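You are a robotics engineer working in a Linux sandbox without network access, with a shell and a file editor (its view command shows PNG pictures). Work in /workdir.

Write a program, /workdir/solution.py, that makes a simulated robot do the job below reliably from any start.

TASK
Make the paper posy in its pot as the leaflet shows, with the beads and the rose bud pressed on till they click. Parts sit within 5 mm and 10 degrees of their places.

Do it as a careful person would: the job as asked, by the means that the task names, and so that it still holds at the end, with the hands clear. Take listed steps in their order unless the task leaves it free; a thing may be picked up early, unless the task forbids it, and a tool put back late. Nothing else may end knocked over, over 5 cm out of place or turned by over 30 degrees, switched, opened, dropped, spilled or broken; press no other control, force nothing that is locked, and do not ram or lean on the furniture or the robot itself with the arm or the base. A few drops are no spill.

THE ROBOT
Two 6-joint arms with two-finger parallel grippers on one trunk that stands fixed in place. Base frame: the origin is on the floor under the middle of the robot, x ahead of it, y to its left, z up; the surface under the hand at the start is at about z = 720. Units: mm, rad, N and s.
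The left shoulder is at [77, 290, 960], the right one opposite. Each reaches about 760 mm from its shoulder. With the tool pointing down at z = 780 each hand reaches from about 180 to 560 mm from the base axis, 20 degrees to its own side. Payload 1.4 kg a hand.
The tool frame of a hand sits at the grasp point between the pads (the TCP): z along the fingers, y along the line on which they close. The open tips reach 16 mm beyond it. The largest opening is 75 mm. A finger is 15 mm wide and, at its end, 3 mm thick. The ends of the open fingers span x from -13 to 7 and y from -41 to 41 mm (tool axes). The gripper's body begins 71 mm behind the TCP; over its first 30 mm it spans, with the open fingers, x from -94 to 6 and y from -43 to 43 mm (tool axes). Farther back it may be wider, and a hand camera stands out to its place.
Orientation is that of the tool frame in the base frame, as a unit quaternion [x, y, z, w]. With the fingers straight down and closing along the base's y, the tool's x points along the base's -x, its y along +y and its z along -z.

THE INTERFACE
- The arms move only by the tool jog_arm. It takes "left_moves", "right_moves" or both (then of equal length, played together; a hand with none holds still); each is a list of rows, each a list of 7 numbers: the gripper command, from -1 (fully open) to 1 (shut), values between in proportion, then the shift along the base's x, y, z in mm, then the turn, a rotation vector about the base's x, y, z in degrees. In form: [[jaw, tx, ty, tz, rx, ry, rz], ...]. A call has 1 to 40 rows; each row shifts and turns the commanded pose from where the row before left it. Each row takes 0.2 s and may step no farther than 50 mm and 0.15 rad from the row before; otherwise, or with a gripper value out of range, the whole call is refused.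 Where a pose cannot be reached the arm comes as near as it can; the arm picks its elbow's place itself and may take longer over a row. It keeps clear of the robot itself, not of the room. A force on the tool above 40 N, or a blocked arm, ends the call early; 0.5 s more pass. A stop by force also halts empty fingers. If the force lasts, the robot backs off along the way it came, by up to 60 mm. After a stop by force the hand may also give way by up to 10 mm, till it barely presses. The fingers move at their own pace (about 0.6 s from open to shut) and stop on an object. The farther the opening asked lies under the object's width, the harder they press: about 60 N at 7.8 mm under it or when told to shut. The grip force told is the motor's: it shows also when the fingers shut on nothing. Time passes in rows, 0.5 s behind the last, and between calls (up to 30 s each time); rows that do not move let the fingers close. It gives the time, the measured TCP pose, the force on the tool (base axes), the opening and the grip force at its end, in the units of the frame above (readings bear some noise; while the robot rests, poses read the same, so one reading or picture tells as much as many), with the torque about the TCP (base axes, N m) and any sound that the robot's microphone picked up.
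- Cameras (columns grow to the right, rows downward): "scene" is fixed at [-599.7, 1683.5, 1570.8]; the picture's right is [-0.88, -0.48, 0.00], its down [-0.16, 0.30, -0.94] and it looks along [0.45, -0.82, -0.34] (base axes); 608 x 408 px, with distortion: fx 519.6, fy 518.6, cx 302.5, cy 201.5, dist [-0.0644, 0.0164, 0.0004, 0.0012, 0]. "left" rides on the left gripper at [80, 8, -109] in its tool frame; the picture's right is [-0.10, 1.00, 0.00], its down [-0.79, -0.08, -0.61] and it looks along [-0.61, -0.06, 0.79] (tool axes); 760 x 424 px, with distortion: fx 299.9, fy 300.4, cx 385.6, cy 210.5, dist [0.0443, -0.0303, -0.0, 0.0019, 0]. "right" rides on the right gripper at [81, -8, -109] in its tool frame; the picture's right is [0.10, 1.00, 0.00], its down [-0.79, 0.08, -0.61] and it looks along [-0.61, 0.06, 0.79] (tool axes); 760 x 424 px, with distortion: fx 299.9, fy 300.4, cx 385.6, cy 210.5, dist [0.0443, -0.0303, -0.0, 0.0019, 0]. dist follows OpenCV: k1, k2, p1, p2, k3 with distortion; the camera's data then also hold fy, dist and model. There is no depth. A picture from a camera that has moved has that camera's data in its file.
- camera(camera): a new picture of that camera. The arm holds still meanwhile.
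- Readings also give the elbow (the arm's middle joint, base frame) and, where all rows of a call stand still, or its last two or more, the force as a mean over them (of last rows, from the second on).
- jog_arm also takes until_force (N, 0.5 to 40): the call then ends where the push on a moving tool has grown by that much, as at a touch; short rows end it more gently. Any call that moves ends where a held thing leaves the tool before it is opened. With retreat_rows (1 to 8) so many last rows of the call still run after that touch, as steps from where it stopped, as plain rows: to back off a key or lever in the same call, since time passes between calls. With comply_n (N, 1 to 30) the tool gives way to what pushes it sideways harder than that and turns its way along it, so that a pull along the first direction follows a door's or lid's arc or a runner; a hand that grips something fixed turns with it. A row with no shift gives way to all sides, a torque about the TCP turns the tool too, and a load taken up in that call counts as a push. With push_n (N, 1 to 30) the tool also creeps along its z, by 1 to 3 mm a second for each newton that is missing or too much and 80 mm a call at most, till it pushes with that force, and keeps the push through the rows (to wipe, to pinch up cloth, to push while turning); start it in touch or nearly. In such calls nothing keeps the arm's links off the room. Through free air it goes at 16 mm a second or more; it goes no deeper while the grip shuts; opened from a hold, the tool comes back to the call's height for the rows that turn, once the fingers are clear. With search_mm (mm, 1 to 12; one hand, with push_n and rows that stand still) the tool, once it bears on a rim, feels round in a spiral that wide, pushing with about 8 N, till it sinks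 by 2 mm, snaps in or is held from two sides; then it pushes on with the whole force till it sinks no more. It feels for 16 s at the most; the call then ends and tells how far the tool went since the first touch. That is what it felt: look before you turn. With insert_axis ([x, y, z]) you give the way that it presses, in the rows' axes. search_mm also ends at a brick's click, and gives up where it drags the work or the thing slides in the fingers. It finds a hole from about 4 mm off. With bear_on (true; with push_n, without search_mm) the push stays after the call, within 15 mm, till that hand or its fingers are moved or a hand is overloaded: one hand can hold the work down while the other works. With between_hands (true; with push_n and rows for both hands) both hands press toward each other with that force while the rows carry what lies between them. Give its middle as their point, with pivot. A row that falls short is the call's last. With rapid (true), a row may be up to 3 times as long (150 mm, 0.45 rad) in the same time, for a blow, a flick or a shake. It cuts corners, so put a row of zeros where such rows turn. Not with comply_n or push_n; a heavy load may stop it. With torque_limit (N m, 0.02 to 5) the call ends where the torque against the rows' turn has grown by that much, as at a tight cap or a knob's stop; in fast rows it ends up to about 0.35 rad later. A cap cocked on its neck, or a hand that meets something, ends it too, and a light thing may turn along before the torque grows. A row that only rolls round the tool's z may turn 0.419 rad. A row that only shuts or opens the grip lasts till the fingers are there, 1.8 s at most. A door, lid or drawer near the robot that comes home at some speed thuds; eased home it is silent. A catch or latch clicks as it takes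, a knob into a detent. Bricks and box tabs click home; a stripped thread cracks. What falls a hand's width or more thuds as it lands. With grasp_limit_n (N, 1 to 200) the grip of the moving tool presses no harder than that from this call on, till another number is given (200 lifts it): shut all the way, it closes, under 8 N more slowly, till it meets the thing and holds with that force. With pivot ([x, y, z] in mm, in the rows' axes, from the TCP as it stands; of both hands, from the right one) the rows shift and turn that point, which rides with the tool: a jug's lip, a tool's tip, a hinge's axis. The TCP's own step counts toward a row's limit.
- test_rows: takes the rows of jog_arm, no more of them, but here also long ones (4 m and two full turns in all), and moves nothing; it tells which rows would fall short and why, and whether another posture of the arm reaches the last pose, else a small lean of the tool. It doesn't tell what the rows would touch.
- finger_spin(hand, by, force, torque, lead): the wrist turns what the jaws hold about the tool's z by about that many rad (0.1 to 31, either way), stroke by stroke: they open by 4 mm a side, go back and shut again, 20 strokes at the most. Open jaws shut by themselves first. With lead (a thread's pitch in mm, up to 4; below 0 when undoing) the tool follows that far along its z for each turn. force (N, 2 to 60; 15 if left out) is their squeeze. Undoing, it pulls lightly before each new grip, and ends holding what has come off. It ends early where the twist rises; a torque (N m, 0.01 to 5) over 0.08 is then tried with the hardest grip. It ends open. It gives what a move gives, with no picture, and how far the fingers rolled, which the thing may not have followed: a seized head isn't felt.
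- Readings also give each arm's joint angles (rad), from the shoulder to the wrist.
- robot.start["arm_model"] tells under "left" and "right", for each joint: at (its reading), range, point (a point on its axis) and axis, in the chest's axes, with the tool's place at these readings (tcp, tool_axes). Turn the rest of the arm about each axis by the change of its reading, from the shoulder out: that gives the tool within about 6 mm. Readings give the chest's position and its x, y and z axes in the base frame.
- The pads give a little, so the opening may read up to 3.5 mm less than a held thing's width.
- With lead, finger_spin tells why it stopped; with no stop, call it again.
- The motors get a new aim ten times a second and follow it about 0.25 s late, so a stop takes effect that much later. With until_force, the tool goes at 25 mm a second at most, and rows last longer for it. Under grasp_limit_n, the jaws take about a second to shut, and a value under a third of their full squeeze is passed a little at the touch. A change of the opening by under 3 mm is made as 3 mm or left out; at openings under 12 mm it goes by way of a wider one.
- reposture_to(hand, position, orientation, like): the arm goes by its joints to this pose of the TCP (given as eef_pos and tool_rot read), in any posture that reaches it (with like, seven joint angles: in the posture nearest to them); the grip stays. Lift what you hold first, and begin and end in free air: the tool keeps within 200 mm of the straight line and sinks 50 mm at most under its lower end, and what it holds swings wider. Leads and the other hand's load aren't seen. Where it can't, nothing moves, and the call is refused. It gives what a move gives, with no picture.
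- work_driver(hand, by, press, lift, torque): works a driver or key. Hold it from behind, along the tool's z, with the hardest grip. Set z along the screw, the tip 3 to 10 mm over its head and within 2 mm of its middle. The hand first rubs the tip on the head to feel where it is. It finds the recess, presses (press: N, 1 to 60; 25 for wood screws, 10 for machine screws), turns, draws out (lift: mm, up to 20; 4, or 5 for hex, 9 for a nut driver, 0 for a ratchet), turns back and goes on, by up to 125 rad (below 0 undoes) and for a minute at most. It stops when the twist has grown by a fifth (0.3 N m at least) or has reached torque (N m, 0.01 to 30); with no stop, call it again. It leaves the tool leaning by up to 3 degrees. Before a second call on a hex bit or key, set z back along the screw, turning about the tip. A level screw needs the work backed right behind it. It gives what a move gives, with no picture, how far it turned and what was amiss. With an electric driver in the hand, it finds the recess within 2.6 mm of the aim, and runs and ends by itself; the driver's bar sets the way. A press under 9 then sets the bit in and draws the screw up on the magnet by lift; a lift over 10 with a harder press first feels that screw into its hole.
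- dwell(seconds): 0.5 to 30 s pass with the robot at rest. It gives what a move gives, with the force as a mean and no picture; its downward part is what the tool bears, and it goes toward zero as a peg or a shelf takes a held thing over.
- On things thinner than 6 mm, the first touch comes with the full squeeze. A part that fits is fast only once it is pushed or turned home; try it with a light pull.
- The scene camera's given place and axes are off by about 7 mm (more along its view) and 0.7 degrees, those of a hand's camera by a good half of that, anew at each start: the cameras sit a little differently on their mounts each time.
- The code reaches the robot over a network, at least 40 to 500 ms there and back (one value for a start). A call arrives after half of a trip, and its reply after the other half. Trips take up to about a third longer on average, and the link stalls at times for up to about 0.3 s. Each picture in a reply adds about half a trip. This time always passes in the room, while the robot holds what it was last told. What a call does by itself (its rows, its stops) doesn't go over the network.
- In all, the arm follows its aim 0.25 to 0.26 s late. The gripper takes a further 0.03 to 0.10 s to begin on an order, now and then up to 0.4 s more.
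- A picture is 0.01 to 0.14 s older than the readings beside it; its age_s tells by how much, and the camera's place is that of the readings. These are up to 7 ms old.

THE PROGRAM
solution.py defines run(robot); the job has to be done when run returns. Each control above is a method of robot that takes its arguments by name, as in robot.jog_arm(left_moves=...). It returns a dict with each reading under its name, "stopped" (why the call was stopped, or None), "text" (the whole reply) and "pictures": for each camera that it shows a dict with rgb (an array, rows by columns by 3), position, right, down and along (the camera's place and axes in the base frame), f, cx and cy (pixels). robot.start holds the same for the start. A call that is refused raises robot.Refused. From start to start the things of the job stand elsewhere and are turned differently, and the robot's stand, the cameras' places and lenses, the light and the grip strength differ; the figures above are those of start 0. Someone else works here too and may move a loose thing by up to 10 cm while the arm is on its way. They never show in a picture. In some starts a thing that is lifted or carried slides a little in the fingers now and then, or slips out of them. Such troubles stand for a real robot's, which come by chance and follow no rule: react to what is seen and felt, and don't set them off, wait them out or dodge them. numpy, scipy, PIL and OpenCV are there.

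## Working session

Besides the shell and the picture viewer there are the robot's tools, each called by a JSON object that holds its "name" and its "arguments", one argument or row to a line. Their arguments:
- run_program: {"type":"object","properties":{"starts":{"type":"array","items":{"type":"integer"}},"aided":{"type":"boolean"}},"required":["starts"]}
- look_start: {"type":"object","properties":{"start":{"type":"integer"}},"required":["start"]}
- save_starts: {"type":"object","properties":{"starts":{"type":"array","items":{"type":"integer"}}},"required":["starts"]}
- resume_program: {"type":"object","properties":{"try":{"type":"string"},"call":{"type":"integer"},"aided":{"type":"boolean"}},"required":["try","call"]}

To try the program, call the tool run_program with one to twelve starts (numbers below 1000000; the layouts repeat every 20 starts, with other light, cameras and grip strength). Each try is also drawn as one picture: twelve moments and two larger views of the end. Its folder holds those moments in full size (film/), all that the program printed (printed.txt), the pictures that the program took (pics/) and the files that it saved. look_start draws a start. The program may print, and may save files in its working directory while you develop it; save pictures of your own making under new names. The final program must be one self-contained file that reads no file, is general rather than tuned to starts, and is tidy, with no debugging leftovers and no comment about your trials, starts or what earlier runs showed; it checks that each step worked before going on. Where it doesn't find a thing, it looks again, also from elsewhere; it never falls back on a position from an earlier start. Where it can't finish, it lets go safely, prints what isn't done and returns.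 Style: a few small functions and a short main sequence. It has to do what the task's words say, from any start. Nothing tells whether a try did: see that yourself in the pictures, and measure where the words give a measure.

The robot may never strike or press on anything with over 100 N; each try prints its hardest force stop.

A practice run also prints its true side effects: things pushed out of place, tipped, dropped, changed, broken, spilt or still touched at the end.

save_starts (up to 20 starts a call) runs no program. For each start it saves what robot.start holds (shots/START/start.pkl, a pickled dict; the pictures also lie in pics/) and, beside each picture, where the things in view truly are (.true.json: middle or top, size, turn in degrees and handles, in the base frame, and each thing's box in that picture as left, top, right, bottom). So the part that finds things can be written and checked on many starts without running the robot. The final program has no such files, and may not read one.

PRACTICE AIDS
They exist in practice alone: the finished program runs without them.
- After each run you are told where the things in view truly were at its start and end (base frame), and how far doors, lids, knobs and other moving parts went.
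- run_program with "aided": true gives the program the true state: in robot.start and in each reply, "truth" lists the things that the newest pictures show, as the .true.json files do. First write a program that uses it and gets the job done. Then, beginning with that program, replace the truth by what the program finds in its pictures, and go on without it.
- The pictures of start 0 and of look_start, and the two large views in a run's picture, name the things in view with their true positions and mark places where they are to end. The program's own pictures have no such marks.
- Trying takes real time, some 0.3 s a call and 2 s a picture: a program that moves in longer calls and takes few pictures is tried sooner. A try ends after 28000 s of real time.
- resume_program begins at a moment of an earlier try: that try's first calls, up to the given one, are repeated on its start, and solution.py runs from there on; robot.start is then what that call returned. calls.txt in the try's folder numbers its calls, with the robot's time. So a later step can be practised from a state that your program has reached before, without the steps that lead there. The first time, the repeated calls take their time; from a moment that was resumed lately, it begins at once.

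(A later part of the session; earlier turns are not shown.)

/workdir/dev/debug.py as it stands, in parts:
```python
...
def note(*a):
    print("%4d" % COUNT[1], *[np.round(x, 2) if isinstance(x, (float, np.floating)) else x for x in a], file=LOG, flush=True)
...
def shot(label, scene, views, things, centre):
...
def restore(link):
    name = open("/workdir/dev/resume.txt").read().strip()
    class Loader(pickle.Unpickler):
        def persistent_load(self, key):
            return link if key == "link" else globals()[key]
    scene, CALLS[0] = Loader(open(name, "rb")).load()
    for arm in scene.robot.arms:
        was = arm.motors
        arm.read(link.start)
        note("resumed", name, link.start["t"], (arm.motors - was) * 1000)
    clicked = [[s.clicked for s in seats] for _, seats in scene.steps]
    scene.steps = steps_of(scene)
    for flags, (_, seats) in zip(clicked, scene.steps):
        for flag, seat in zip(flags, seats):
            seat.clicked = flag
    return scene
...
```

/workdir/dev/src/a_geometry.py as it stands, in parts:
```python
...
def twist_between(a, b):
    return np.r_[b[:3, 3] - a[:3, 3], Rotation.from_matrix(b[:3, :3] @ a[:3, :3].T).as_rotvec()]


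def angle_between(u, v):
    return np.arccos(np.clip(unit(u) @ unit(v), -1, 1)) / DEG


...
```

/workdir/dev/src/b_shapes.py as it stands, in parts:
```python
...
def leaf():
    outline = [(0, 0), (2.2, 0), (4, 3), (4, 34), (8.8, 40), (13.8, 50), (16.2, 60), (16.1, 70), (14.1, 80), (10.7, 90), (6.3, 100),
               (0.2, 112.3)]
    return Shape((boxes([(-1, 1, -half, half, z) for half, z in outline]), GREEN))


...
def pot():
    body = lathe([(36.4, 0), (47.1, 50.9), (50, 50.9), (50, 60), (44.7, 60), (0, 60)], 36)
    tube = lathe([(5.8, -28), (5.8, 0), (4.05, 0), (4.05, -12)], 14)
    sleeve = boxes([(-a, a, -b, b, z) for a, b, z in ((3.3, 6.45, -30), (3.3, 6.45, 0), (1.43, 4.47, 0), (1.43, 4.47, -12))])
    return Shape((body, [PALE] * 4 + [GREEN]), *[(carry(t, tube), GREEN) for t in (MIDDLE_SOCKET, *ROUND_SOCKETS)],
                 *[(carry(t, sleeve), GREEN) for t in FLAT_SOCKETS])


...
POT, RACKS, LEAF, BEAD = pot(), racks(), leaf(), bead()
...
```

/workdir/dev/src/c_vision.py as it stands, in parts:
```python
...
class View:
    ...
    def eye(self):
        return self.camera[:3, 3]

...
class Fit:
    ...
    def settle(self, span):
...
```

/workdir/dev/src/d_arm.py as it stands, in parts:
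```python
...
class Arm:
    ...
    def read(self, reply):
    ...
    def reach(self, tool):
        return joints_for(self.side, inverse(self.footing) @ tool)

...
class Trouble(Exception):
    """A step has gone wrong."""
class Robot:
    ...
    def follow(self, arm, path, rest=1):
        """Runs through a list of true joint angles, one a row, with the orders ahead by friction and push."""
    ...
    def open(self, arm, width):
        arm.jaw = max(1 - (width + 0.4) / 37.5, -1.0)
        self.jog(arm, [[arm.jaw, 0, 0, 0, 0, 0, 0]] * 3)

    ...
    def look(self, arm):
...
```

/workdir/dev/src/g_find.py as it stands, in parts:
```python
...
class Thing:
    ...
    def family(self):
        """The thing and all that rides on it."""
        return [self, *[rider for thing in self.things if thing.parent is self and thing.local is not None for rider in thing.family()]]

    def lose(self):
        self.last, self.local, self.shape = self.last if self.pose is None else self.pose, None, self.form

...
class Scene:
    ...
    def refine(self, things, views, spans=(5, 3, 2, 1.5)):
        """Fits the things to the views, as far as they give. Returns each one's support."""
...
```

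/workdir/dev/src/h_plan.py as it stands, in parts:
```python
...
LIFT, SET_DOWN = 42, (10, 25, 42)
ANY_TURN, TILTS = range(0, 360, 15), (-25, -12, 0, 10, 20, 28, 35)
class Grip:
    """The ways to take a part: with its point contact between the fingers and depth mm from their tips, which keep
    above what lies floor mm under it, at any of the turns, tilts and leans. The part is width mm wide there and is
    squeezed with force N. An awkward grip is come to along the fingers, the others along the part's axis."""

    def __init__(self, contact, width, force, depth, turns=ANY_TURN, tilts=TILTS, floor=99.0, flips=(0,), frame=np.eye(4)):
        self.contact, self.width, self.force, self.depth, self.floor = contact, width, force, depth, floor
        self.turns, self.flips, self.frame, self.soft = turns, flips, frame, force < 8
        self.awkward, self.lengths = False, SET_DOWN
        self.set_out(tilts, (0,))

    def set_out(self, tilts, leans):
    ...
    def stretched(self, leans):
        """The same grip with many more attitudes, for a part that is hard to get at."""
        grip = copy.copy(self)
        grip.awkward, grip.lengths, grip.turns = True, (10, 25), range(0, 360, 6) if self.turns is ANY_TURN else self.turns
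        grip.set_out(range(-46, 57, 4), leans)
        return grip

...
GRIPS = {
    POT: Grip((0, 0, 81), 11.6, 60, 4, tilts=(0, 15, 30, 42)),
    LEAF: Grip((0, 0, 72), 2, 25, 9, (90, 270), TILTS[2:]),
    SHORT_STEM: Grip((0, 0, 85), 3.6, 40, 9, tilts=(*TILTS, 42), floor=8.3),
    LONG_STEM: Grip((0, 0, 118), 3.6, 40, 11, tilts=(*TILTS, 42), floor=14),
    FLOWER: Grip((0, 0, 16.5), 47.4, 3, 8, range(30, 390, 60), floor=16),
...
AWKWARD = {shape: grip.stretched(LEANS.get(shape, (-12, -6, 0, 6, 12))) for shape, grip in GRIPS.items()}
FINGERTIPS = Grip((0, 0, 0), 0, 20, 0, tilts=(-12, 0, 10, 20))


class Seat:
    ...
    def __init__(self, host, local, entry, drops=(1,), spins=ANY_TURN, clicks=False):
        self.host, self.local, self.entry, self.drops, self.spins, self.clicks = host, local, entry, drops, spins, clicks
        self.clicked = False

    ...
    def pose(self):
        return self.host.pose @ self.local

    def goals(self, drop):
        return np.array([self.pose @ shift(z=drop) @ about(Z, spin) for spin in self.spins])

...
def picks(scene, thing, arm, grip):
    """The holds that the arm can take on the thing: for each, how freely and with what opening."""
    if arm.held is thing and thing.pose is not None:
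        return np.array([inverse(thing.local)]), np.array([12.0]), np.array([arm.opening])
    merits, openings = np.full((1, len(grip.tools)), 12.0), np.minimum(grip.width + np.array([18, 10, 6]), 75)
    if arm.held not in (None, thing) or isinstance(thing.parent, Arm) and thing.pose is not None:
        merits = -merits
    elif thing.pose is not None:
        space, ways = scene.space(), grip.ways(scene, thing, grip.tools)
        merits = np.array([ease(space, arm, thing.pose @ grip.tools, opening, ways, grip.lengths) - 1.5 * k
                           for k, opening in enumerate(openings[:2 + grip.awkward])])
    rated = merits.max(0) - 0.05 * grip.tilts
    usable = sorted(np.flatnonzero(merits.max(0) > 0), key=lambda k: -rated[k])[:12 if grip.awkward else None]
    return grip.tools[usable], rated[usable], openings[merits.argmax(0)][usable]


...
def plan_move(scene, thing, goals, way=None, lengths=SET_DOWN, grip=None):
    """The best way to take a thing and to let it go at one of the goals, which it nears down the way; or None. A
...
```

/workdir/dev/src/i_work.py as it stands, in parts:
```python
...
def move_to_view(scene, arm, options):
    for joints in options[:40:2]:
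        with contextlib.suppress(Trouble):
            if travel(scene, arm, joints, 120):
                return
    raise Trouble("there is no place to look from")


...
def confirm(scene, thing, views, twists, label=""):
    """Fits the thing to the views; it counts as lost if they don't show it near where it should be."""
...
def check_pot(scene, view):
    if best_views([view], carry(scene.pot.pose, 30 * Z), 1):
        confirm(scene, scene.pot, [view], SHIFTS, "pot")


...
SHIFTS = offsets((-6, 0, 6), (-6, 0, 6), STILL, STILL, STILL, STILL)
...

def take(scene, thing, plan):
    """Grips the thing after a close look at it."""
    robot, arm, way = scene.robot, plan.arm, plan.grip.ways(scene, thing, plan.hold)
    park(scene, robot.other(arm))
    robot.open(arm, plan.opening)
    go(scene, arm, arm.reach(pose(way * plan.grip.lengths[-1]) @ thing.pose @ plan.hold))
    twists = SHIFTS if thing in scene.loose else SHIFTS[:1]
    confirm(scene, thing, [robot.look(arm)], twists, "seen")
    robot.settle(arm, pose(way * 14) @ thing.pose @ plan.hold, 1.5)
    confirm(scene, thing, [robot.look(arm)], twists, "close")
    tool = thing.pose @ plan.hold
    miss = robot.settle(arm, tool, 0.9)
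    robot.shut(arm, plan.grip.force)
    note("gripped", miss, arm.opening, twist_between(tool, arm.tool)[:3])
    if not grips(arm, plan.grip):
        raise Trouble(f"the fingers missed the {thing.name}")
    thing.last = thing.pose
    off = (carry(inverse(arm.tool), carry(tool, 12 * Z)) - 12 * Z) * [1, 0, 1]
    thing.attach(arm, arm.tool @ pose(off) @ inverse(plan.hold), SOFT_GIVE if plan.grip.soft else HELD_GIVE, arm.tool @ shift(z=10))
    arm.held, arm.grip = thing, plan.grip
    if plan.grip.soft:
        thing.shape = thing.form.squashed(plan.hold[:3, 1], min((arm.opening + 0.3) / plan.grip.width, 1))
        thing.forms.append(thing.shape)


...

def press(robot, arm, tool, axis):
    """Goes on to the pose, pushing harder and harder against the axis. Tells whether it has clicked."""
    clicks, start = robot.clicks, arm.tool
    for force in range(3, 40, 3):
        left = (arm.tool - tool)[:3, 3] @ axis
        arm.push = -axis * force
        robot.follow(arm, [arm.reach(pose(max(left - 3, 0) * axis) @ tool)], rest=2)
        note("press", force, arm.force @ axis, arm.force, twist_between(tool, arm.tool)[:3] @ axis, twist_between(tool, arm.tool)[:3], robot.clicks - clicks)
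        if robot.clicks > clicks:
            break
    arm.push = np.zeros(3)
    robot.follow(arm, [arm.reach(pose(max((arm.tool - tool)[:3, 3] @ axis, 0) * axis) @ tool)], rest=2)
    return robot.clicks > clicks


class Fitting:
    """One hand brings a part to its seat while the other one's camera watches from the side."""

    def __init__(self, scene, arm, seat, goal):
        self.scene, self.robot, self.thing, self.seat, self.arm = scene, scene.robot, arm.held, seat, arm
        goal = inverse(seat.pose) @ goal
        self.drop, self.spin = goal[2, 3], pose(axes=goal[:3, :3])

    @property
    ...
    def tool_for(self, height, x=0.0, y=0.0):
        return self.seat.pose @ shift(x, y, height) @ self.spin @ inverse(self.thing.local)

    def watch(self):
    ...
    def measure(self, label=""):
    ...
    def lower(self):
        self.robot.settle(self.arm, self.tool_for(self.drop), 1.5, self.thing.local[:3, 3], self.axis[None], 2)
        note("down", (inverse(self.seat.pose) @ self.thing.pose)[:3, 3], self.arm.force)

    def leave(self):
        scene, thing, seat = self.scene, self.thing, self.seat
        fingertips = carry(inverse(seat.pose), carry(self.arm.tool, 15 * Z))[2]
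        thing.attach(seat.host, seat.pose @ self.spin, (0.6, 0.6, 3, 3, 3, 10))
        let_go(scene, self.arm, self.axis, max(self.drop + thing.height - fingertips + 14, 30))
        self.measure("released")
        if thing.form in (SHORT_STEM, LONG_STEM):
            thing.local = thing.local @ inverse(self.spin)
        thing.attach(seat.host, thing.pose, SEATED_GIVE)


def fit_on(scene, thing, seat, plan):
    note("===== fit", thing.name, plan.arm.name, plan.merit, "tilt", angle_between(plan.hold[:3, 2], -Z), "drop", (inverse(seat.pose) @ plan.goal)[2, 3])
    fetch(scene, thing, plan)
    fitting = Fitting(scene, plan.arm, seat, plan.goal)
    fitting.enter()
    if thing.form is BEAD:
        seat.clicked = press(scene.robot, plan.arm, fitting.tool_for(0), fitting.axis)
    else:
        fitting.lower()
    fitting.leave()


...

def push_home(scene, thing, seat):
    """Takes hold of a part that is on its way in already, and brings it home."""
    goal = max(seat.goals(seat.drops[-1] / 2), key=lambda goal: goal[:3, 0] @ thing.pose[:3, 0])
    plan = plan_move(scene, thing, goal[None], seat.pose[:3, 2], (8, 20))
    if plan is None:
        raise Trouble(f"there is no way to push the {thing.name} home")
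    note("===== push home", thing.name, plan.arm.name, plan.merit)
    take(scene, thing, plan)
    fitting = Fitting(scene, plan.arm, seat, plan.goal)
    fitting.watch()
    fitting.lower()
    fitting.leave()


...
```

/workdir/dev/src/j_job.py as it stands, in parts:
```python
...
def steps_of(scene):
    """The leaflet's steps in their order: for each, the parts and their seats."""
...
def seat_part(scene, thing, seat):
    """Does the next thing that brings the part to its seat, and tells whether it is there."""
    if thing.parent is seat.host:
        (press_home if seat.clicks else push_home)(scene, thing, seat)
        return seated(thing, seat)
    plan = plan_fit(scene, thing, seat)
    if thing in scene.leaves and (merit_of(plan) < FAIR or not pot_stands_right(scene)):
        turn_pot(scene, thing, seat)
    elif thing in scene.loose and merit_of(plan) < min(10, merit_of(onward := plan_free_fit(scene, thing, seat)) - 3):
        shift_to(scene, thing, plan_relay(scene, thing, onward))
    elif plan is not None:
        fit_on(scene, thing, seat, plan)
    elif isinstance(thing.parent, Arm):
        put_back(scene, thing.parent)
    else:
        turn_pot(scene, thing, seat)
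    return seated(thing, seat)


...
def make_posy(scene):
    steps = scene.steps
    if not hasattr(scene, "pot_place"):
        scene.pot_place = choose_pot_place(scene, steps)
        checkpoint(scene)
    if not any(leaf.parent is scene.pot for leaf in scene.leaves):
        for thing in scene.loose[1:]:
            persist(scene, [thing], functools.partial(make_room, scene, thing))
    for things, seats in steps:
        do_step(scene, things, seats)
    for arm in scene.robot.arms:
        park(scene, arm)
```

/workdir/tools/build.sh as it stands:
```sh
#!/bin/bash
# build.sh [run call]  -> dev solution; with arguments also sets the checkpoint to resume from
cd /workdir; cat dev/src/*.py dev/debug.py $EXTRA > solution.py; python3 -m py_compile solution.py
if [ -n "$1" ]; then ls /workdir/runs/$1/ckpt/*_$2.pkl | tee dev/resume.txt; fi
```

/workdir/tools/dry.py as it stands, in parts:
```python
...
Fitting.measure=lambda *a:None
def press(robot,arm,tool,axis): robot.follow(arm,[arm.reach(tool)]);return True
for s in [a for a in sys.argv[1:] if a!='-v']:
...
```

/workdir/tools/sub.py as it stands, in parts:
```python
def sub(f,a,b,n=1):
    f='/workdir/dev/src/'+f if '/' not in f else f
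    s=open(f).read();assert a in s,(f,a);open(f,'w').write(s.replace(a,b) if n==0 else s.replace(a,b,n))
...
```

View /workdir/view/a.png

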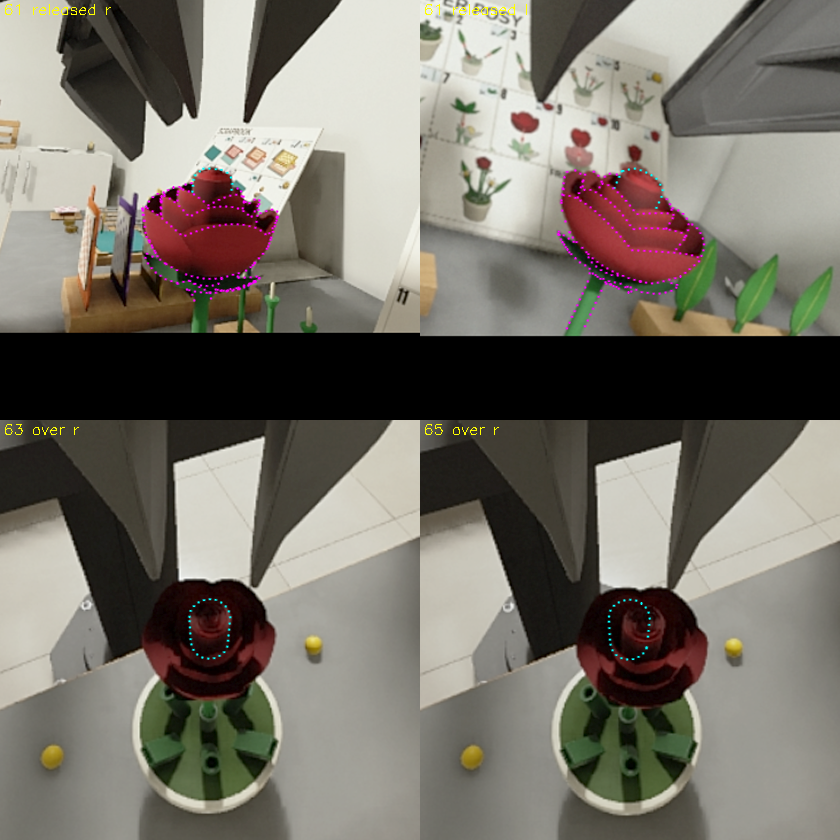

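```bash
cd /workdir; cat tools/sub.py; cat > /tmp/ed1.py <<'E'
exec(open('/workdir/tools/sub.py').read())
s=open('dev/src/i_work.py').read()
a=s.index('def press(robot');b=s.index('class Fitting')
s=s[:a]+'''def press(robot, arm, tool, axis):
    """Goes on to the pose, pushing harder and harder against the axis, till it clicks or the hand strays."""
    clicks = robot.clicks
    for force in range(3, 34, 3):
        off = (arm.tool - tool)[:3, 3]
        if robot.clicks > clicks or off @ axis < -3 or np.linalg.norm(np.cross(off, axis)) > 5:
            break
        arm.push = -axis * force
        robot.follow(arm, [arm.reach(pose(max(off @ axis - 3, 0) * axis) @ tool)], rest=2)
        note("press", force, arm.force @ axis, arm.force, twist_between(tool, arm.tool)[:3] @ axis, twist_between(tool, arm.tool)[:3], robot.clicks - clicks)
    arm.push = np.zeros(3)
    robot.follow(arm, [arm.reach(pose(max((arm.tool - tool)[:3, 3] @ axis, 0) * axis) @ tool)], rest=2)


'''+s[b:]
s=s.replace('''        self.drop, self.spin = goal[2, 3], pose(axes=goal[:3, :3])
''','''        self.drop, self.spin, self.clicks = goal[2, 3], pose(axes=goal[:3, :3]), scene.robot.clicks
''')
s=s.replace('''    def leave(self):
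''','''    def press(self):
        press(self.robot, self.arm, self.tool_for(0), self.axis)
        self.seat.clicked = self.robot.clicks > self.clicks

    def leave(self):
''')
s=s.replace('''    if thing.form is BEAD:
        seat.clicked = press(scene.robot, plan.arm, fitting.tool_for(0), fitting.axis)
    else:
        fitting.lower()
    fitting.leave()
''','''    (fitting.press if thing.form is BEAD else fitting.lower)()
    fitting.leave()
''')
a=s.index('def push_home(')
s=s[:a]+'''def bring_home(scene, thing, seat):
    """Takes hold of a part that is on its way in already, and pushes it home or presses it on."""
    grip = BUD_FROM_ABOVE if thing is scene.bud else GRIPS[thing.form]
    goal = max(seat.goals(0 if seat.clicks else seat.drops[-1] / 2), key=lambda goal: goal[:3, 0] @ thing.pose[:3, 0])
    plan = plan_move(scene, thing, goal[None], seat.pose[:3, 2], (8, 20), grip)
    if plan is None:
        raise Trouble(f"there is no way to bring the {thing.name} home")
    note("===== bring home", thing.name, plan.arm.name, plan.merit, "tilt", angle_between(plan.hold[:3, 2], -Z), plan.opening)
    take(scene, thing, plan)
    fitting = Fitting(scene, plan.arm, seat, plan.goal)
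    fitting.watch()
    fitting.measure("held")
    (fitting.press if seat.clicks else fitting.lower)()
    fitting.leave()
'''
s=s.replace('''def take(scene, thing, plan):
''','''def sight(scene, thing, view, label=""):
    """Corrects the pose of a thing that is about to be taken; a part of the posy goes by its neighbours too."""
    if thing not in scene.pot.family()[1:]:
        return confirm(scene, thing, [view], SHIFTS if thing in scene.loose else SHIFTS[:1], label)
    check_pot(scene, view)
    things = [scene.pot, *(thing if thing.parent is scene.pot else thing.parent).family()]
    supports = scene.refine(things, [view])
    note(label, np.round(supports, 2))
    shot(label, scene, [view], things, thing.centre)


def take(scene, thing, plan):
''')
s=s.replace('''    twists = SHIFTS if thing in scene.loose else SHIFTS[:1]
    confirm(scene, thing, [robot.look(arm)], twists, "seen")
    robot.settle(arm, pose(way * 14) @ thing.pose @ plan.hold, 1.5)
    confirm(scene, thing, [robot.look(arm)], twists, "close")
''','''    sight(scene, thing, robot.look(arm), "seen")
    robot.settle(arm, pose(way * 14) @ thing.pose @ plan.hold, 1.5)
    sight(scene, thing, robot.look(arm), "close")
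''')
open('dev/src/i_work.py','w').write(s)
s=open('dev/src/h_plan.py').read()
s=s.replace('''FINGERTIPS = Grip((0, 0, 0), 0, 20, 0, tilts=(-12, 0, 10, 20))
''','''BUD_FROM_ABOVE = Grip((0, 0, 23), 16.6, 40, 4, tilts=(-12, 0, 10, 20), floor=5.5, spares=(4,))
''')
s=s.replace('''    def __init__(self, contact, width, force, depth, turns=ANY_TURN, tilts=TILTS, floor=99.0, flips=(0,), frame=np.eye(4)):
''','''    def __init__(self, contact, width, force, depth, turns=ANY_TURN, tilts=TILTS, floor=99.0, flips=(0,), frame=np.eye(4),
                 spares=(18, 10)):
''')
s=s.replace('''        self.awkward, self.lengths = False, SET_DOWN
''','''        self.awkward, self.lengths, self.openings = False, SET_DOWN, np.minimum(width + np.array(spares), 75)
''')
s=s.replace('''        grip.set_out(range(-46, 57, 4), leans)
''','''        grip.openings = np.r_[self.openings, self.width + 6]
        grip.set_out(range(-46, 57, 4), leans)
''')
s=s.replace('''    merits, openings = np.full((1, len(grip.tools)), 12.0), np.minimum(grip.width + np.array([18, 10, 6]), 75)
''','''    merits = np.full((1, len(grip.tools)), 12.0)
''')
s=s.replace("for k, opening in enumerate(openings[:2 + grip.awkward])])","for k, opening in enumerate(grip.openings)])")
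s=s.replace("rated[usable], openings[merits.argmax(0)][usable]","rated[usable], grip.openings[merits.argmax(0)][usable]")
s=s.replace('''    squeezed with force N. An awkward''','''    squeezed with force N; the fingers come open by one of the spares more. An awkward''')
open('dev/src/h_plan.py','w').write(s)
s=open('dev/src/j_job.py').read()
s=s.replace("(press_home if seat.clicks else push_home)(scene, thing, seat)","bring_home(scene, thing, seat)")
open('dev/src/j_job.py','w').write(s)
E
python /tmp/ed1.py; grep -n "FINGERTIPS\|press_home\|push_home" dev/src/*.py; cat tools/lib.py
```

```text
def sub(f,a,b,n=1):
    f='/workdir/dev/src/'+f if '/' not in f else f
    s=open(f).read();assert a in s,(f,a);open(f,'w').write(s.replace(a,b) if n==0 else s.replace(a,b,n))
def between(f,a,b,new):
    f='/workdir/dev/src/'+f if '/' not in f else f
    s=open(f).read();i=s.index(a);j=s.index(b,i) if b else len(s);open(f,'w').write(s[:i]+new+s[j:])
import glob,pickle,time,sys,os
for _f in sorted(glob.glob('/workdir/dev/src/*.py')): exec(compile(open(_f).read(),_f,'exec'))
np.set_printoptions(precision=2,suppress=True,linewidth=200)
from PIL import Image
def note(*a): print(*[np.round(x,2) if isinstance(x,(float,np.floating)) else x for x in a])
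def sheet(ims,cols,out='/workdir/view/a.png'):
    h=max(i.shape[0] for i in ims);w=max(i.shape[1] for i in ims);S=np.zeros((h*((len(ims)+cols-1)//cols),w*cols,3),np.uint8)
    for k,i in enumerate(ims): S[k//cols*h:k//cols*h+i.shape[0],k%cols*w:k%cols*w+i.shape[1]]=i
    Image.fromarray(S).save(out)
def overlay(view,things,c,mm=40,size=480,gain=1.4,screens=()):
    half=max(10,int(mm*300/max(view.depth(np.array(c,float)),40)));s=size/2/half
    x0,y0=np.round(view.project(np.array(c,float))-half).astype(int)
    M=np.array([[s,0,-x0*s+(s-1)/2],[0,s,-y0*s+(s-1)/2]],float)
    im=cv2.warpAffine(np.uint8(view.raw),M,(size,size),flags=cv2.INTER_CUBIC);im=(255*(im/255.)**(1/gain)).astype(np.uint8)
    for k,(shape,T) in enumerate(things):
        cs=carry(T,shape.corners);o=Outline(shape,cs,view,screens,spacing=max(1.2,5/s))
        for p in o.pixels(cs)@M[:,:2].T+M[:,2]: cv2.circle(im,tuple(np.round(p*16).astype(int)),11,[(0,255,255),(255,0,255)][k%2],-1,cv2.LINE_AA,4)
    return np.ascontiguousarray(im[::-1,::-1])
class _L: pass
def trace(*a): pass
def load_survey(s,fresh=False):
    d=pickle.load(open(sorted(glob.glob(f'/workdir/runs/*_start{s}/survey.pkl'))[0],'rb'))
    link=_L();link.start=d['start'];robot=Robot(link);views=[]
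    for p in d['views']:
        v=View(p['picture'],p['camera'],p['jaws']);v.arm,v.posture,v.tool,v.picture=getattr(robot,p['arm']),p['posture'],p['tool'],p['picture'];views.append(v)
    f=f'/workdir/data/sv{s}.pkl'
    if fresh or not os.path.exists(f):
        pts=calibrate(robot,views);pickle.dump(([a.errors for a in robot.arms],[(v.camera,v.tool,v.jaws) for v in views],pts),open(f,'wb'))
    e,c,robot.points=pickle.load(open(f,'rb'))
    for a,x in zip(robot.arms,e): a.errors=x;a.motors=a.motors_for(home(a))
    for v,x in zip(views,c): v.camera,v.tool,v.jaws=x
    return robot,views
def truth(s):
    import json
    th={}
    for c in ['scene','left','right']:
        for t in json.load(open(f'/workdir/shots/{s%20}/pics/000_{c}.true.json'))['things']: th[(t['name'],tuple(t['centre']))]=t
    return list(th.values())
SV=[0,1,2,3,4,5,6,7,8,9,10,13]
def load_scene(s):
    robot,views=load_survey(s);b,poses=pickle.load(open(f'/workdir/data/scene{s}.pkl','rb'))
    global find_bench
    fb=find_bench;find_bench=lambda v:b
    sc=Scene(robot,views,robot.points);find_bench=fb
    for th,p in zip(sc.things,poses):
        if th in sc.loose and p is not None: sc.lay(th,p)
    return robot,views,sc
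def mosaic(views,frame,xs,ys):
    pts=carry(frame,grid_of(xs,ys,[0.])[:,:,0]);L=[]
    for v in views:
        px=v.project(pts);a=sample([*v.rgb,v.free],px);ok=(a[...,3]>.9)&v.holds(px)&(v.depth(pts)>60)
        L.append(np.where(ok[...,None],a[...,:3],np.nan))
    import warnings;warnings.simplefilter('ignore')
    return np.uint8(np.clip(np.nan_to_num(np.nanmedian(L,0)),0,255))
def heard(*a): pass
def shot(*a): pass
def checkpoint(*a): pass
SHAPES=[RACKS]+[s for s,_ in RACKED]+[POT,LARGE_CUP,MIDDLE_CUP,SMALL_CUP,BUD,CALYX]+[FLOWER]*3+[BEAD]*3
def load_shot(run,n):
    d=pickle.load(open(glob.glob(f'/workdir/runs/{run}/shots/{n:03d}.pkl')[0],'rb'));V=[]
    for p in d['views']:
        if p['picture']['rgb'].ndim<3: p['picture']['rgb']=cv2.imdecode(p['picture']['rgb'],1)
        v=View(p['picture'],p['camera'],p['jaws']);v.other_hand,v.tool,v.name=p['other_hand'],p['tool'],p['arm'];V.append(v)
    return d,V
def scatter(x,y,title='',w=420,h=320):
    im=np.full((h,w,3),255,np.uint8);x=np.array(x,float);y=np.array(y,float);lo=np.array([min(x.min(),0),min(y.min(),0)]);hi=np.array([max(x.max(),0),max(y.max(),0)])
    f=lambda a,b:(int(20+(a-lo[0])/(hi[0]-lo[0])*(w-40)),int(h-20-(b-lo[1])/(hi[1]-lo[1])*(h-40)))
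    cv2.line(im,f(lo[0],0),f(hi[0],0),(180,180,180));cv2.line(im,f(0,lo[1]),f(0,hi[1]),(180,180,180))
    for a,b in zip(x,y): cv2.circle(im,f(a,b),2,(0,0,200),-1)
    cv2.putText(im,f'{title} x {lo[0]:.1f}..{hi[0]:.1f} y {lo[1]:.2f}..{hi[1]:.2f}',(3,13),0,.45,(200,0,0),1);return im
def load_ckpt(run,call):
    class Loader(pickle.Unpickler):
        def persistent_load(self,key): return None if key=='link' else globals()[key]
    sc,_=Loader(open(glob.glob(f'/workdir/runs/{run}/ckpt/*_{call}.pkl')[0],'rb')).load();return sc
def last_call(run): return sorted(int(f.split('_')[-1][:-4]) for f in glob.glob(f'/workdir/runs/{run}/ckpt/*'))[-1]
def scene_at(run,n):
    """the scene as in shot n"""
    sc=load_ckpt(run,last_call(run));d,V=load_shot(run,n)
    for a in sc.robot.arms:
        a.play=0;a.motors=a.motors_for(a.reach(d['tools'][a.name]));a.held=None
    for k,t in enumerate(sc.things):
        p=d['parent'][k];t.parent=None if p is None else getattr(sc.robot,p) if isinstance(p,str) else sc.things[p]
        t.local,t.hinge,t.give,t.shape=d['local'][k],d['hinge'][k],d['give'][k],t.form;t.forms=[t.form];t.first=t.local
        if d['corners'][k] is not None: t.shape=copy.copy(t.form);t.shape.corners=d['corners'][k];t.forms.append(t.shape)
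        if isinstance(p,str): t.parent.held=t;t.parent.grip=GRIPS[t.form];t.parent.opening=GRIPS[t.form].width
    sc.steps=steps_of(sc);return sc,V
def dump_scene(sc,f):
    names={id(v):k for k,v in globals().items() if isinstance(v,(Shape,type,Grip))}
    class Saver(pickle.Pickler):
        def persistent_id(self,o): return 'link' if isinstance(o,_L) else names.get(id(o)) if isinstance(o,(Shape,type,Grip)) else None
    Saver(open(f,'wb')).dump(sc)
def read_scene(f):
    class Loader(pickle.Unpickler):
        def persistent_load(self,key): return None if key=='link' else globals()[key]
    return Loader(open(f,'rb')).load()
```

```bash
cd /workdir; export OMP_NUM_THREADS=1 OPENBLAS_NUM_THREADS=1; cat > /tmp/ed2.py <<'E'
exec(open('/workdir/tools/sub.py').read())
sub('i_work.py','''    fitting.watch()
    fitting.measure("held")
''','''    fitting.watch()
''')
sub('i_work.py','''        press(self.robot, self.arm, self.tool_for(0), self.axis)
''','''        with contextlib.suppress(Trouble):
            press(self.robot, self.arm, self.tool_for(0), self.axis)
        self.arm.push = np.zeros(3)
''')
sub('/workdir/tools/dry.py',"def press(robot,arm,tool,axis): robot.follow(arm,[arm.reach(tool)]);return True","def sight(*a): pass\ndef check_pot(*a): pass\ndef press(robot,arm,tool,axis): robot.follow(arm,[arm.reach(tool)]);robot.clicks+=1")
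E
python /tmp/ed2.py; ls runs/*/ckpt -d; cat > tools/dryall.sh <<'E'
#!/bin/bash
# dry run of all 20 layouts -> /tmp/dryA.txt, /tmp/dryB.txt
cd /workdir; export OMP_NUM_THREADS=1 OPENBLAS_NUM_THREADS=1
python tools/dry.py 2 5 9 3 0 1 6 7 8 10 > /tmp/dryA.txt 2>&1 &
python tools/dry.py 4 13 16 021_start11: 022_start12: 020_start14: 020_start15: 020_start17: 020_start18: 020_start19: > /tmp/dryB.txt 2>&1 &
wait
E
chmod +x tools/dryall.sh; tools/build.sh 022_start18 301; nohup tools/dryall.sh >/dev/null 2>&1 &
```

```text
runs/015_start0/ckpt
runs/015_start1/ckpt
runs/016_start0/ckpt
runs/017_start0/ckpt
runs/017_start1/ckpt
runs/018_start0/ckpt
runs/018_start1/ckpt
runs/018_start3/ckpt
runs/018_start6/ckpt
runs/018_start7/ckpt
runs/019_start0/ckpt
runs/019_start11/ckpt
runs/019_start12/ckpt
runs/020_start14/ckpt
runs/020_start15/ckpt
runs/020_start17/ckpt
runs/020_start18/ckpt
runs/020_start19/ckpt
runs/021_start11/ckpt
runs/021_start12/ckpt
runs/021_start18/ckpt
runs/022_start12/ckpt
runs/022_start16/ckpt
runs/022_start18/ckpt
/workdir/runs/022_start18/ckpt/669.70_301.pkl
```

{"name": "resume_program", "arguments": {
  "try": "022_start18",
  "call": 301
}}

```text
start 18: the program ran to its end; ended at 992 s after 166 calls; force stops 0; side effects: none; picture: runs/023_start18/film.png
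truly, at the start (base frame, mm): posy pot middle [573.0, -106.0, 763.0], turned -178.0 degrees; paper leaf middle [539.0, -257.0, 782.0], turned 0.0 degrees; paper leaf middle [539.0, -323.0, 782.0], turned 0.0 degrees; paper leaf middle [539.0, -389.0, 782.0], turned 0.0 degrees; short stem middle [540.0, 152.0, 770.0], turned -90.0 degrees; star flower middle [477.0, -414.0, 728.0], turned -145.0 degrees; short stem middle [540.0, 102.0, 770.0], turned -90.0 degrees; star flower middle [352.0, -453.0, 728.0], turned 91.0 degrees; short stem middle [540.0, 52.0, 770.0], turned -90.0 degrees; star flower middle [635.0, -434.0, 728.0], turned -33.0 degrees; long stem middle [540.0, 2.0, 791.0], turned -90.0 degrees; rose calyx middle [434.0, 97.0, 725.0], turned -52.0 degrees; large petal cup middle [400.0, -1.0, 733.0], turned 33.0 degrees; middle petal cup middle [434.0, -228.0, 733.0], turned -118.0 degrees; small petal cup middle [426.0, -163.0, 732.0], turned 129.0 degrees; yellow bead middle [468.0, -36.0, 727.0], turned -87.0 degrees
truly, at the end (base frame, mm): posy pot middle [391.0, -43.0, 763.0], turned 128.0 degrees; paper leaf middle [540.0, -257.0, 782.0], turned 0.0 degrees; paper leaf middle [539.0, -323.0, 782.0], turned 0.0 degrees; paper leaf middle [539.0, -389.0, 782.0], turned 0.0 degrees; short stem middle [540.0, 152.0, 770.0], turned -90.0 degrees; star flower middle [477.0, -414.0, 728.0], turned -145.0 degrees; short stem middle [540.0, 102.0, 770.0], turned -90.0 degrees; star flower middle [352.0, -453.0, 728.0], turned 91.0 degrees; short stem middle [540.0, 52.0, 770.0], turned -90.0 degrees; star flower middle [635.0, -434.0, 728.0], turned -33.0 degrees; long stem middle [391.0, -44.0, 848.0], turned -117.0 degrees; rose calyx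 middle [392.0, -45.0, 890.0], turned -52.0 degrees; large petal cup middle [440.0, -303.0, 733.0], turned 35.0 degrees; middle petal cup middle [439.0, -303.0, 737.0], turned -144.0 degrees; small petal cup middle [439.0, -303.0, 740.0], turned 46.0 degrees; yellow bead middle [416.0, -442.0, 727.0], turned -173.0 degrees
```

```bash
cd /workdir; cut -c1-240 runs/023_start18/log.txt | head -70; cat /tmp/dryA.txt /tmp/dryB.txt | cut -c1-400
```

```text
   0 resumed /workdir/runs/022_start18/ckpt/669.70_301.pkl 669.7 [ 0.34 -0.15  1.02 -0.83  0.07  0.33]
   0 resumed /workdir/runs/022_start18/ckpt/669.70_301.pkl 669.7 [-0.08  0.77 -1.87  3.62 -1.08 -1.19]
   0 ===== move large cup right 17.86 [ 431.62 -306.71]
 681 pot pot 0.55 [ 0.39  0.06  0.22 -0.    0.   -0.21]
[1] 681 seen [0.54 0.17 0.51 0.39 0.37 0.12]
[2] 689 pot pot 0.54 [-0.64  0.39  0.09  0.   -0.    0.12]
[3] 689 close [0.54 0.19 0.42 0.37 0.38 0.22]
[4] 700 gripped 1.33 48.5 [-0.89  0.87  0.62]
 703 lifted 48.5
 703 lifted large cup 0.38 [ 5.16  5.13 -3.8  -0.75 -1.8   3.28]
[5] 710 carried large cup 0.43 [ 0.82  0.39  0.06  2.02 -2.29 -3.82]
[6] 722 set down large cup 0.41 [-4.12 -1.04  0.45  0.01 -0.    0.62]
[7] 722 ===== move middle cup right 17.86 [ 443.19 -206.88]
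 730 pot pot 0.54 [ 0.1  -0.63 -0.16  0.   -0.    0.  ]
[8] 730 seen [0.55 0.22 0.03 0.02 0.56]
[9] 735 pot pot 0.55 [ 0.97 -0.34  0.39 -0.    0.   -0.16]
[10] 735 close [0.55 0.27 0.03 0.04 0.71]
[11] 746 gripped 0.66 3.1 [0.83 0.88 1.36]
 746 TROUBLE the fingers missed the middle cup
 754 ===== move middle cup right 17.86 [ 443.19 -206.88]
 758 pot pot 0.55 [-0.74  0.28 -0.54  0.   -0.    0.1 ]
[12] 758 seen [0.54 0.18 0.02 0.02 0.57]
[13] 762 pot pot 0.55 [ 0.24  0.14  0.05 -0.    0.   -0.1 ]
[14] 762 close [0.54 0.26 0.03 0.03 0.71]
[15] 772 gripped 1.02 3.2 [ 1.07 -0.43  0.25]
 772 TROUBLE the fingers missed the middle cup
 780 ===== move middle cup right 17.86 [ 443.19 -206.88]
 784 pot pot 0.54 [-0.35  0.36 -0.1   0.   -0.    0.13]
[16] 784 seen [0.53 0.26 0.02 0.02 0.57]
[17] 790 pot pot 0.52 [ 0.14 -0.44  0.28 -0.    0.   -0.02]
[18] 790 close [0.52 0.23 0.04 0.04 0.7 ]
[19] 800 gripped 0.87 3.2 [ 1.69  0.56 -0.26]
 800 TROUBLE the fingers missed the middle cup
 808 ===== move middle cup right 17.86 [ 443.19 -206.88]
 812 pot pot 0.54 [-0.26  0.52  0.03  0.   -0.    0.03]
[20] 812 seen [0.54 0.32 0.02 0.02 0.61]
[21] 818 pot pot 0.52 [ 0.32 -0.05 -0.06  0.   -0.    0.02]
[22] 818 close [0.52 0.28 0.04 0.05 0.71]
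[23] 830 gripped 0.41 2.9 [ 0.56 -1.23 -0.36]
 830 TROUBLE the fingers missed the middle cup
 838 ===== move middle cup right 17.86 [ 443.19 -206.88]
 842 pot pot 0.54 [-0.16 -0.4  -0.15 -0.    0.   -0.15]
[24] 842 seen [0.53 0.32 0.03 0.02 0.58]
[25] 848 pot pot 0.53 [ 0.29  0.24  0.4   0.   -0.    0.04]
[26] 848 close [0.52 0.22 0.04 0.04 0.7 ]
[27] 863 gripped 0.59 3.2 [ 1.18 -0.27  0.57]
 863 TROUBLE the fingers missed the middle cup
 870 ===== move middle cup right 17.86 [ 443.19 -206.88]
 874 pot pot 0.52 [-0.5  -0.51 -0.5   0.   -0.    0.02]
[28] 874 seen [0.52 0.29 0.02 0.01 0.63]
[29] 879 pot pot 0.55 [ 0.22  0.61  0.19 -0.    0.   -0.01]
[30] 879 close [0.55 0.26 0.04 0.05 0.7 ]
[31] 897 gripped 2.25 3.4 [-0.43  0.03 -0.72]
 897 TROUBLE the fingers missed the middle cup
 904 ===== move middle cup right 17.86 [ 443.19 -206.88]
 909 pot pot 0.56 [-0.2  -0.64 -0.05 -0.    0.   -0.08]
[32] 909 seen [0.56 0.18 0.03 0.03 0.6 ]
[33] 914 pot pot 0.5 [ 0.3   0.11  0.05  0.   -0.    0.18]
[34] 914 close [0.52 0.27 0.03 0.04 0.71]
[35] 924 gripped 1.02 3.4 [ 0.61 -0.72  0.04]
 924 TROUBLE the fingers missed the middle cup
 932 ===== move middle cup right 17.86 [ 443.19 -206.88]
 937 pot pot 0.56 [-0.44 -0.02  0.05 -0.    0.   -0.  ]
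[36] 937 seen [0.55 0.32 0.03 0.03 0.58]
[37] 942 pot pot 0.54 [ 0.91  0.35 -0.15 -0.    0.   -0.08]
[38] 942 close [0.54 0.21 0.04 0.05 0.71]
[39] 954 gripped 0.42 3.5 [ 0.43 -0.   -2.57]
 954 TROUBLE the fingers missed the middle cup
 961 ===== move middle cup right 17.86 [ 443.19 -206.88]
 966 pot pot 0.55 [-0.54 -0.06 -0.24  0.   -0.    0.05]
2 FAIL the bead isn't done after 4 tries cpu 41 rows s 542 moves 7 low [] ['TROUBLE there is no way to move the bead']
5 FAIL the calyx isn't done after 4 tries cpu 55 rows s 663 moves 8 low ['move bead right 6.5 [ 428.8 -269.8]'] ['TROUBLE there is no way to move the calyx']
9 FAIL the bead isn't done after 4 tries cpu 33 rows s 559 moves 7 low [] ['TROUBLE there is no way to move the bead']
3 DONE cpu 63 rows s 943 moves 5 low [] []
0 DONE cpu 62 rows s 924 moves 5 low [] []
1 DONE cpu 61 rows s 927 moves 4 low [] []
6 DONE cpu 68 rows s 1008 moves 7 low [] []
7 DONE cpu 64 rows s 956 moves 5 low [] []
8 DONE cpu 59 rows s 897 moves 3 low [] []
10 DONE cpu 62 rows s 948 moves 6 low [] []
4 DONE cpu 79 rows s 1008 moves 7 low ['move bead right 8.0 [ 437.5 -301.1]', 'move calyx left 8.2 [ 357.3 -271.7]'] []
13 DONE cpu 65 rows s 939 moves 5 low ['move bead right 10.4 [ 410.3 -418.6]'] []
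16 DONE cpu 60 rows s 1011 moves 8 low [] []
021_start11: DONE cpu 53 rows s 882 moves 2 low [] []
022_start12: DONE cpu 62 rows s 911 moves 3 low ['move star flower right 4.9 [357.8  82.', 'move bud left 7.8 [359.7  79.1]'] []
020_start14: DONE cpu 60 rows s 995 moves 7 low [] []
020_start15: DONE cpu 64 rows s 925 moves 4 low [] []
020_start17: DONE cpu 60 rows s 889 moves 4 low ['fit stem right 9.3 tilt 42.0 drop 1.0', 'move bud left 10.7 [387.5 153.3]'] []
020_start18: DONE cpu 58 rows s 907 moves 4 low [] []
020_start19: DONE cpu 57 rows s 976 moves 5 low ['fit bead right 10.0 tilt 25.0 drop 1.0'] []
```

```bash
cd /workdir; cat > /tmp/ed3.py <<'E'
exec(open('/workdir/tools/sub.py').read())
sub('j_job.py',"if not any(leaf.parent is scene.pot for leaf in scene.leaves):","if len(scene.pot.family()) == 1:")
sub('/workdir/dev/debug.py',"""    scene.steps = steps_of(scene)
    for flags""","""    scene.steps = steps_of(scene)[-len(clicked):]
    for flags""")
sub('i_work.py','''    shot(label, scene, [view], things, thing.centre)
''','''    shot(label, scene, [view], things, thing.centre)
    if supports[things.index(thing)] < 0.08:
        thing.lose()
        raise Trouble(f"the {thing.name} has gone from the posy")
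''')
E
python /tmp/ed3.py; tools/build.sh 022_start18 301
```

```text
/workdir/runs/022_start18/ckpt/669.70_301.pkl
```

{"name": "resume_program", "arguments": {
  "try": "022_start18",
  "call": 301
}}

```text
start 18: the program ran to its end; ended at 907 s after 86 calls; force stops 0; side effects: py inner on the floor; py bud on the floor; picture: runs/024_start18/film.png
truly, at the start (base frame, mm): posy pot middle [573.0, -106.0, 763.0], turned -178.0 degrees; paper leaf middle [539.0, -257.0, 782.0], turned 0.0 degrees; paper leaf middle [539.0, -323.0, 782.0], turned 0.0 degrees; paper leaf middle [539.0, -389.0, 782.0], turned 0.0 degrees; short stem middle [540.0, 152.0, 770.0], turned -90.0 degrees; star flower middle [477.0, -414.0, 728.0], turned -145.0 degrees; short stem middle [540.0, 102.0, 770.0], turned -90.0 degrees; star flower middle [352.0, -453.0, 728.0], turned 91.0 degrees; short stem middle [540.0, 52.0, 770.0], turned -90.0 degrees; star flower middle [635.0, -434.0, 728.0], turned -33.0 degrees; long stem middle [540.0, 2.0, 791.0], turned -90.0 degrees; rose calyx middle [434.0, 97.0, 725.0], turned -52.0 degrees; large petal cup middle [400.0, -1.0, 733.0], turned 33.0 degrees; middle petal cup middle [434.0, -228.0, 733.0], turned -118.0 degrees; small petal cup middle [426.0, -163.0, 732.0], turned 129.0 degrees; yellow bead middle [468.0, -36.0, 727.0], turned -87.0 degrees
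truly, at the end (base frame, mm): posy pot middle [391.0, -43.0, 763.0], turned 128.0 degrees; paper leaf middle [540.0, -257.0, 782.0], turned 0.0 degrees; paper leaf middle [539.0, -323.0, 782.0], turned 0.0 degrees; paper leaf middle [539.0, -389.0, 782.0], turned 0.0 degrees; short stem middle [540.0, 152.0, 770.0], turned -90.0 degrees; star flower middle [477.0, -414.0, 728.0], turned -145.0 degrees; short stem middle [540.0, 102.0, 770.0], turned -90.0 degrees; star flower middle [352.0, -453.0, 728.0], turned 91.0 degrees; short stem middle [540.0, 52.0, 770.0], turned -90.0 degrees; star flower middle [635.0, -434.0, 728.0], turned -33.0 degrees; long stem middle [390.0, -44.0, 848.0], turned -109.0 degrees; rose calyx middle [390.0, -46.0, 890.0], turned -59.0 degrees; large petal cup middle [389.0, -44.0, 902.0], turned 79.0 degrees; middle petal cup middle [389.0, -44.0, 906.0], turned -100.0 degrees; small petal cup middle [321.0, -87.0, 13.0], turned -43.0 degrees; yellow bead middle [416.0, -442.0, 727.0], turned -173.0 degrees
```

```bash
cd /workdir; cut -c1-240 runs/024_start18/log.txt | head -70
```

```text
   0 resumed /workdir/runs/022_start18/ckpt/669.70_301.pkl 669.7 [ 0.34 -0.15  1.02 -0.83  0.07  0.33]
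   0 resumed /workdir/runs/022_start18/ckpt/669.70_301.pkl 669.7 [-0.08  0.77 -1.87  3.62 -1.08 -1.19]
 670 ##### checkpoint call 302 real 1 cpu 0
 670 ===== fit bud right 12.96 tilt 57.0 drop 5.0
 687 seen bud 0.77 [ 1.47 -1.48  0.24  0.01 -0.    0.74]
[1] 692 close bud 0.69 [-0.09  0.2   0.24 -0.01  0.   -0.4 ]
[2] 702 gripped 1.15 16.0 [ 0.92 -0.71  0.03]
 705 lifted 16.0
 705 lifted bud 0.62 [ 0.1   0.19  0.29  1.53 -0.44  0.05]
[3] 724 above [0.   0.76 0.54 0.38 0.46 0.52 0.66] [ 0.41 -0.67 22.04] lean 1.42 pot [381.96 -47.04 717.94] side [ 0.36 -0.16  0.51] in hand [-0.46  0.27  1.22 -0.21  0.22 -0.03]
[4] 730 near [0.   0.75 0.54 0.32 0.41 0.49 0.43] [-0.37 -1.08  4.25] lean 1.12 pot [381.57 -46.6  717.6 ] side [ 0.18 -0.07  0.72] in hand [-0.57  0.29  1.12 -0.27  1.16  0.07]
[5] 736   hover 0.57
 737   advanced [-1.23 -0.97 -3.08] [-0.9 -0.7  0.6]
 739   advanced [ 0.62 -0.59 -5.53] [ 0.4 -1.3  0.9]
 739 fed [0.   0.81 0.51 0.28 0.38 0.4  0.21] [ 0.77 -0.61 -6.08] lean 0.69 pot [381.16 -46.2  717.62] side [0.58 0.06 0.42] in hand [ 0.03  0.01  1.22 -0.02  1.17 -0.  ]
[6] 743 down [-0.53  0.45  5.13] [ 0.8 -0.1  1.4]
 747 released [0.   0.77 0.54 0.41 0.08 0.56 0.09] [ -0.2    0.11 -11.93] lean 1.65 pot [380.94 -45.6  717.88] side [0.19 0.25 0.4 ] in hand 
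[7] 747 TROUBLE the pot or the bud isn't where it should be
 752 ===== bring home bud left 12.89 tilt 20.0 20.6
 763 seen [0.48 0.14 0.56 0.27 0.06 0.01 0.49]
[8] 763 TROUBLE the bud has gone from the posy
 795   HEARD None ['heard: thud, thud, thud, thud']
 795 bud [463. -78.] 0.15
 806 bud [463. -78.] 0.15
 822 bud [463. -78.] 0.15
 829 bud [463. -78.] 0.15
 840 bud [463. -78.] 0.15
 857 bud [463. -78.] 0.15
 865 bud [477. -58.] 0.14
 879 bud [477. -58.] 0.12
 889 bud [477. -58.] 0.12
 905 bud [477. -58.] 0.12
 905 Traceback (most recent call last):
  File "solution.py", line 2180, in seek
    return _seek(*a)
  File "solution.py", line 1614, in seek
    raise Trouble(f"the {thing.name} isn't to be found")
<run_path>.Trouble: the bud isn't to be found

During handling of the above exception, another exception occurred:

Traceback (most recent call last):
  File "solution.py", line 2205, in run
    make_posy(scene)
    ~~~~~~~~~^^^^^^^
  File "solution.py", line 2106, in make_posy
    do_step(scene, things, seats)
    ~~~~~~~^^^^^^^^^^^^^^^^^^^^^^
  File "solution.py", line 2084, in do_step
    persist(scene, [thing], functools.partial(seat_part, scene, thing, seat))
    ~~~~~~~^^^^^^^^^^^^^^^^^^^^^^^^^^^^^^^^^^^^^^^^^^^^^^^^^^^^^^^^^^^^^^^^^^
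  File "solution.py", line 2009, in persist
    seek(scene, thing)
    ~~~~^^^^^^^^^^^^^^
  File "solution.py", line 2184, in seek
    raise RuntimeError("seek failed")
RuntimeError: seek failed

 905 real time 225.49 cpu 16.09 MB 241
```

```bash
cd /workdir; export OMP_NUM_THREADS=1 OPENBLAS_NUM_THREADS=1; python tools/show.py 024_start18 5,6,7,8 55 380 0 4 2>&1 | tail -3
```

```text
(no output)
```

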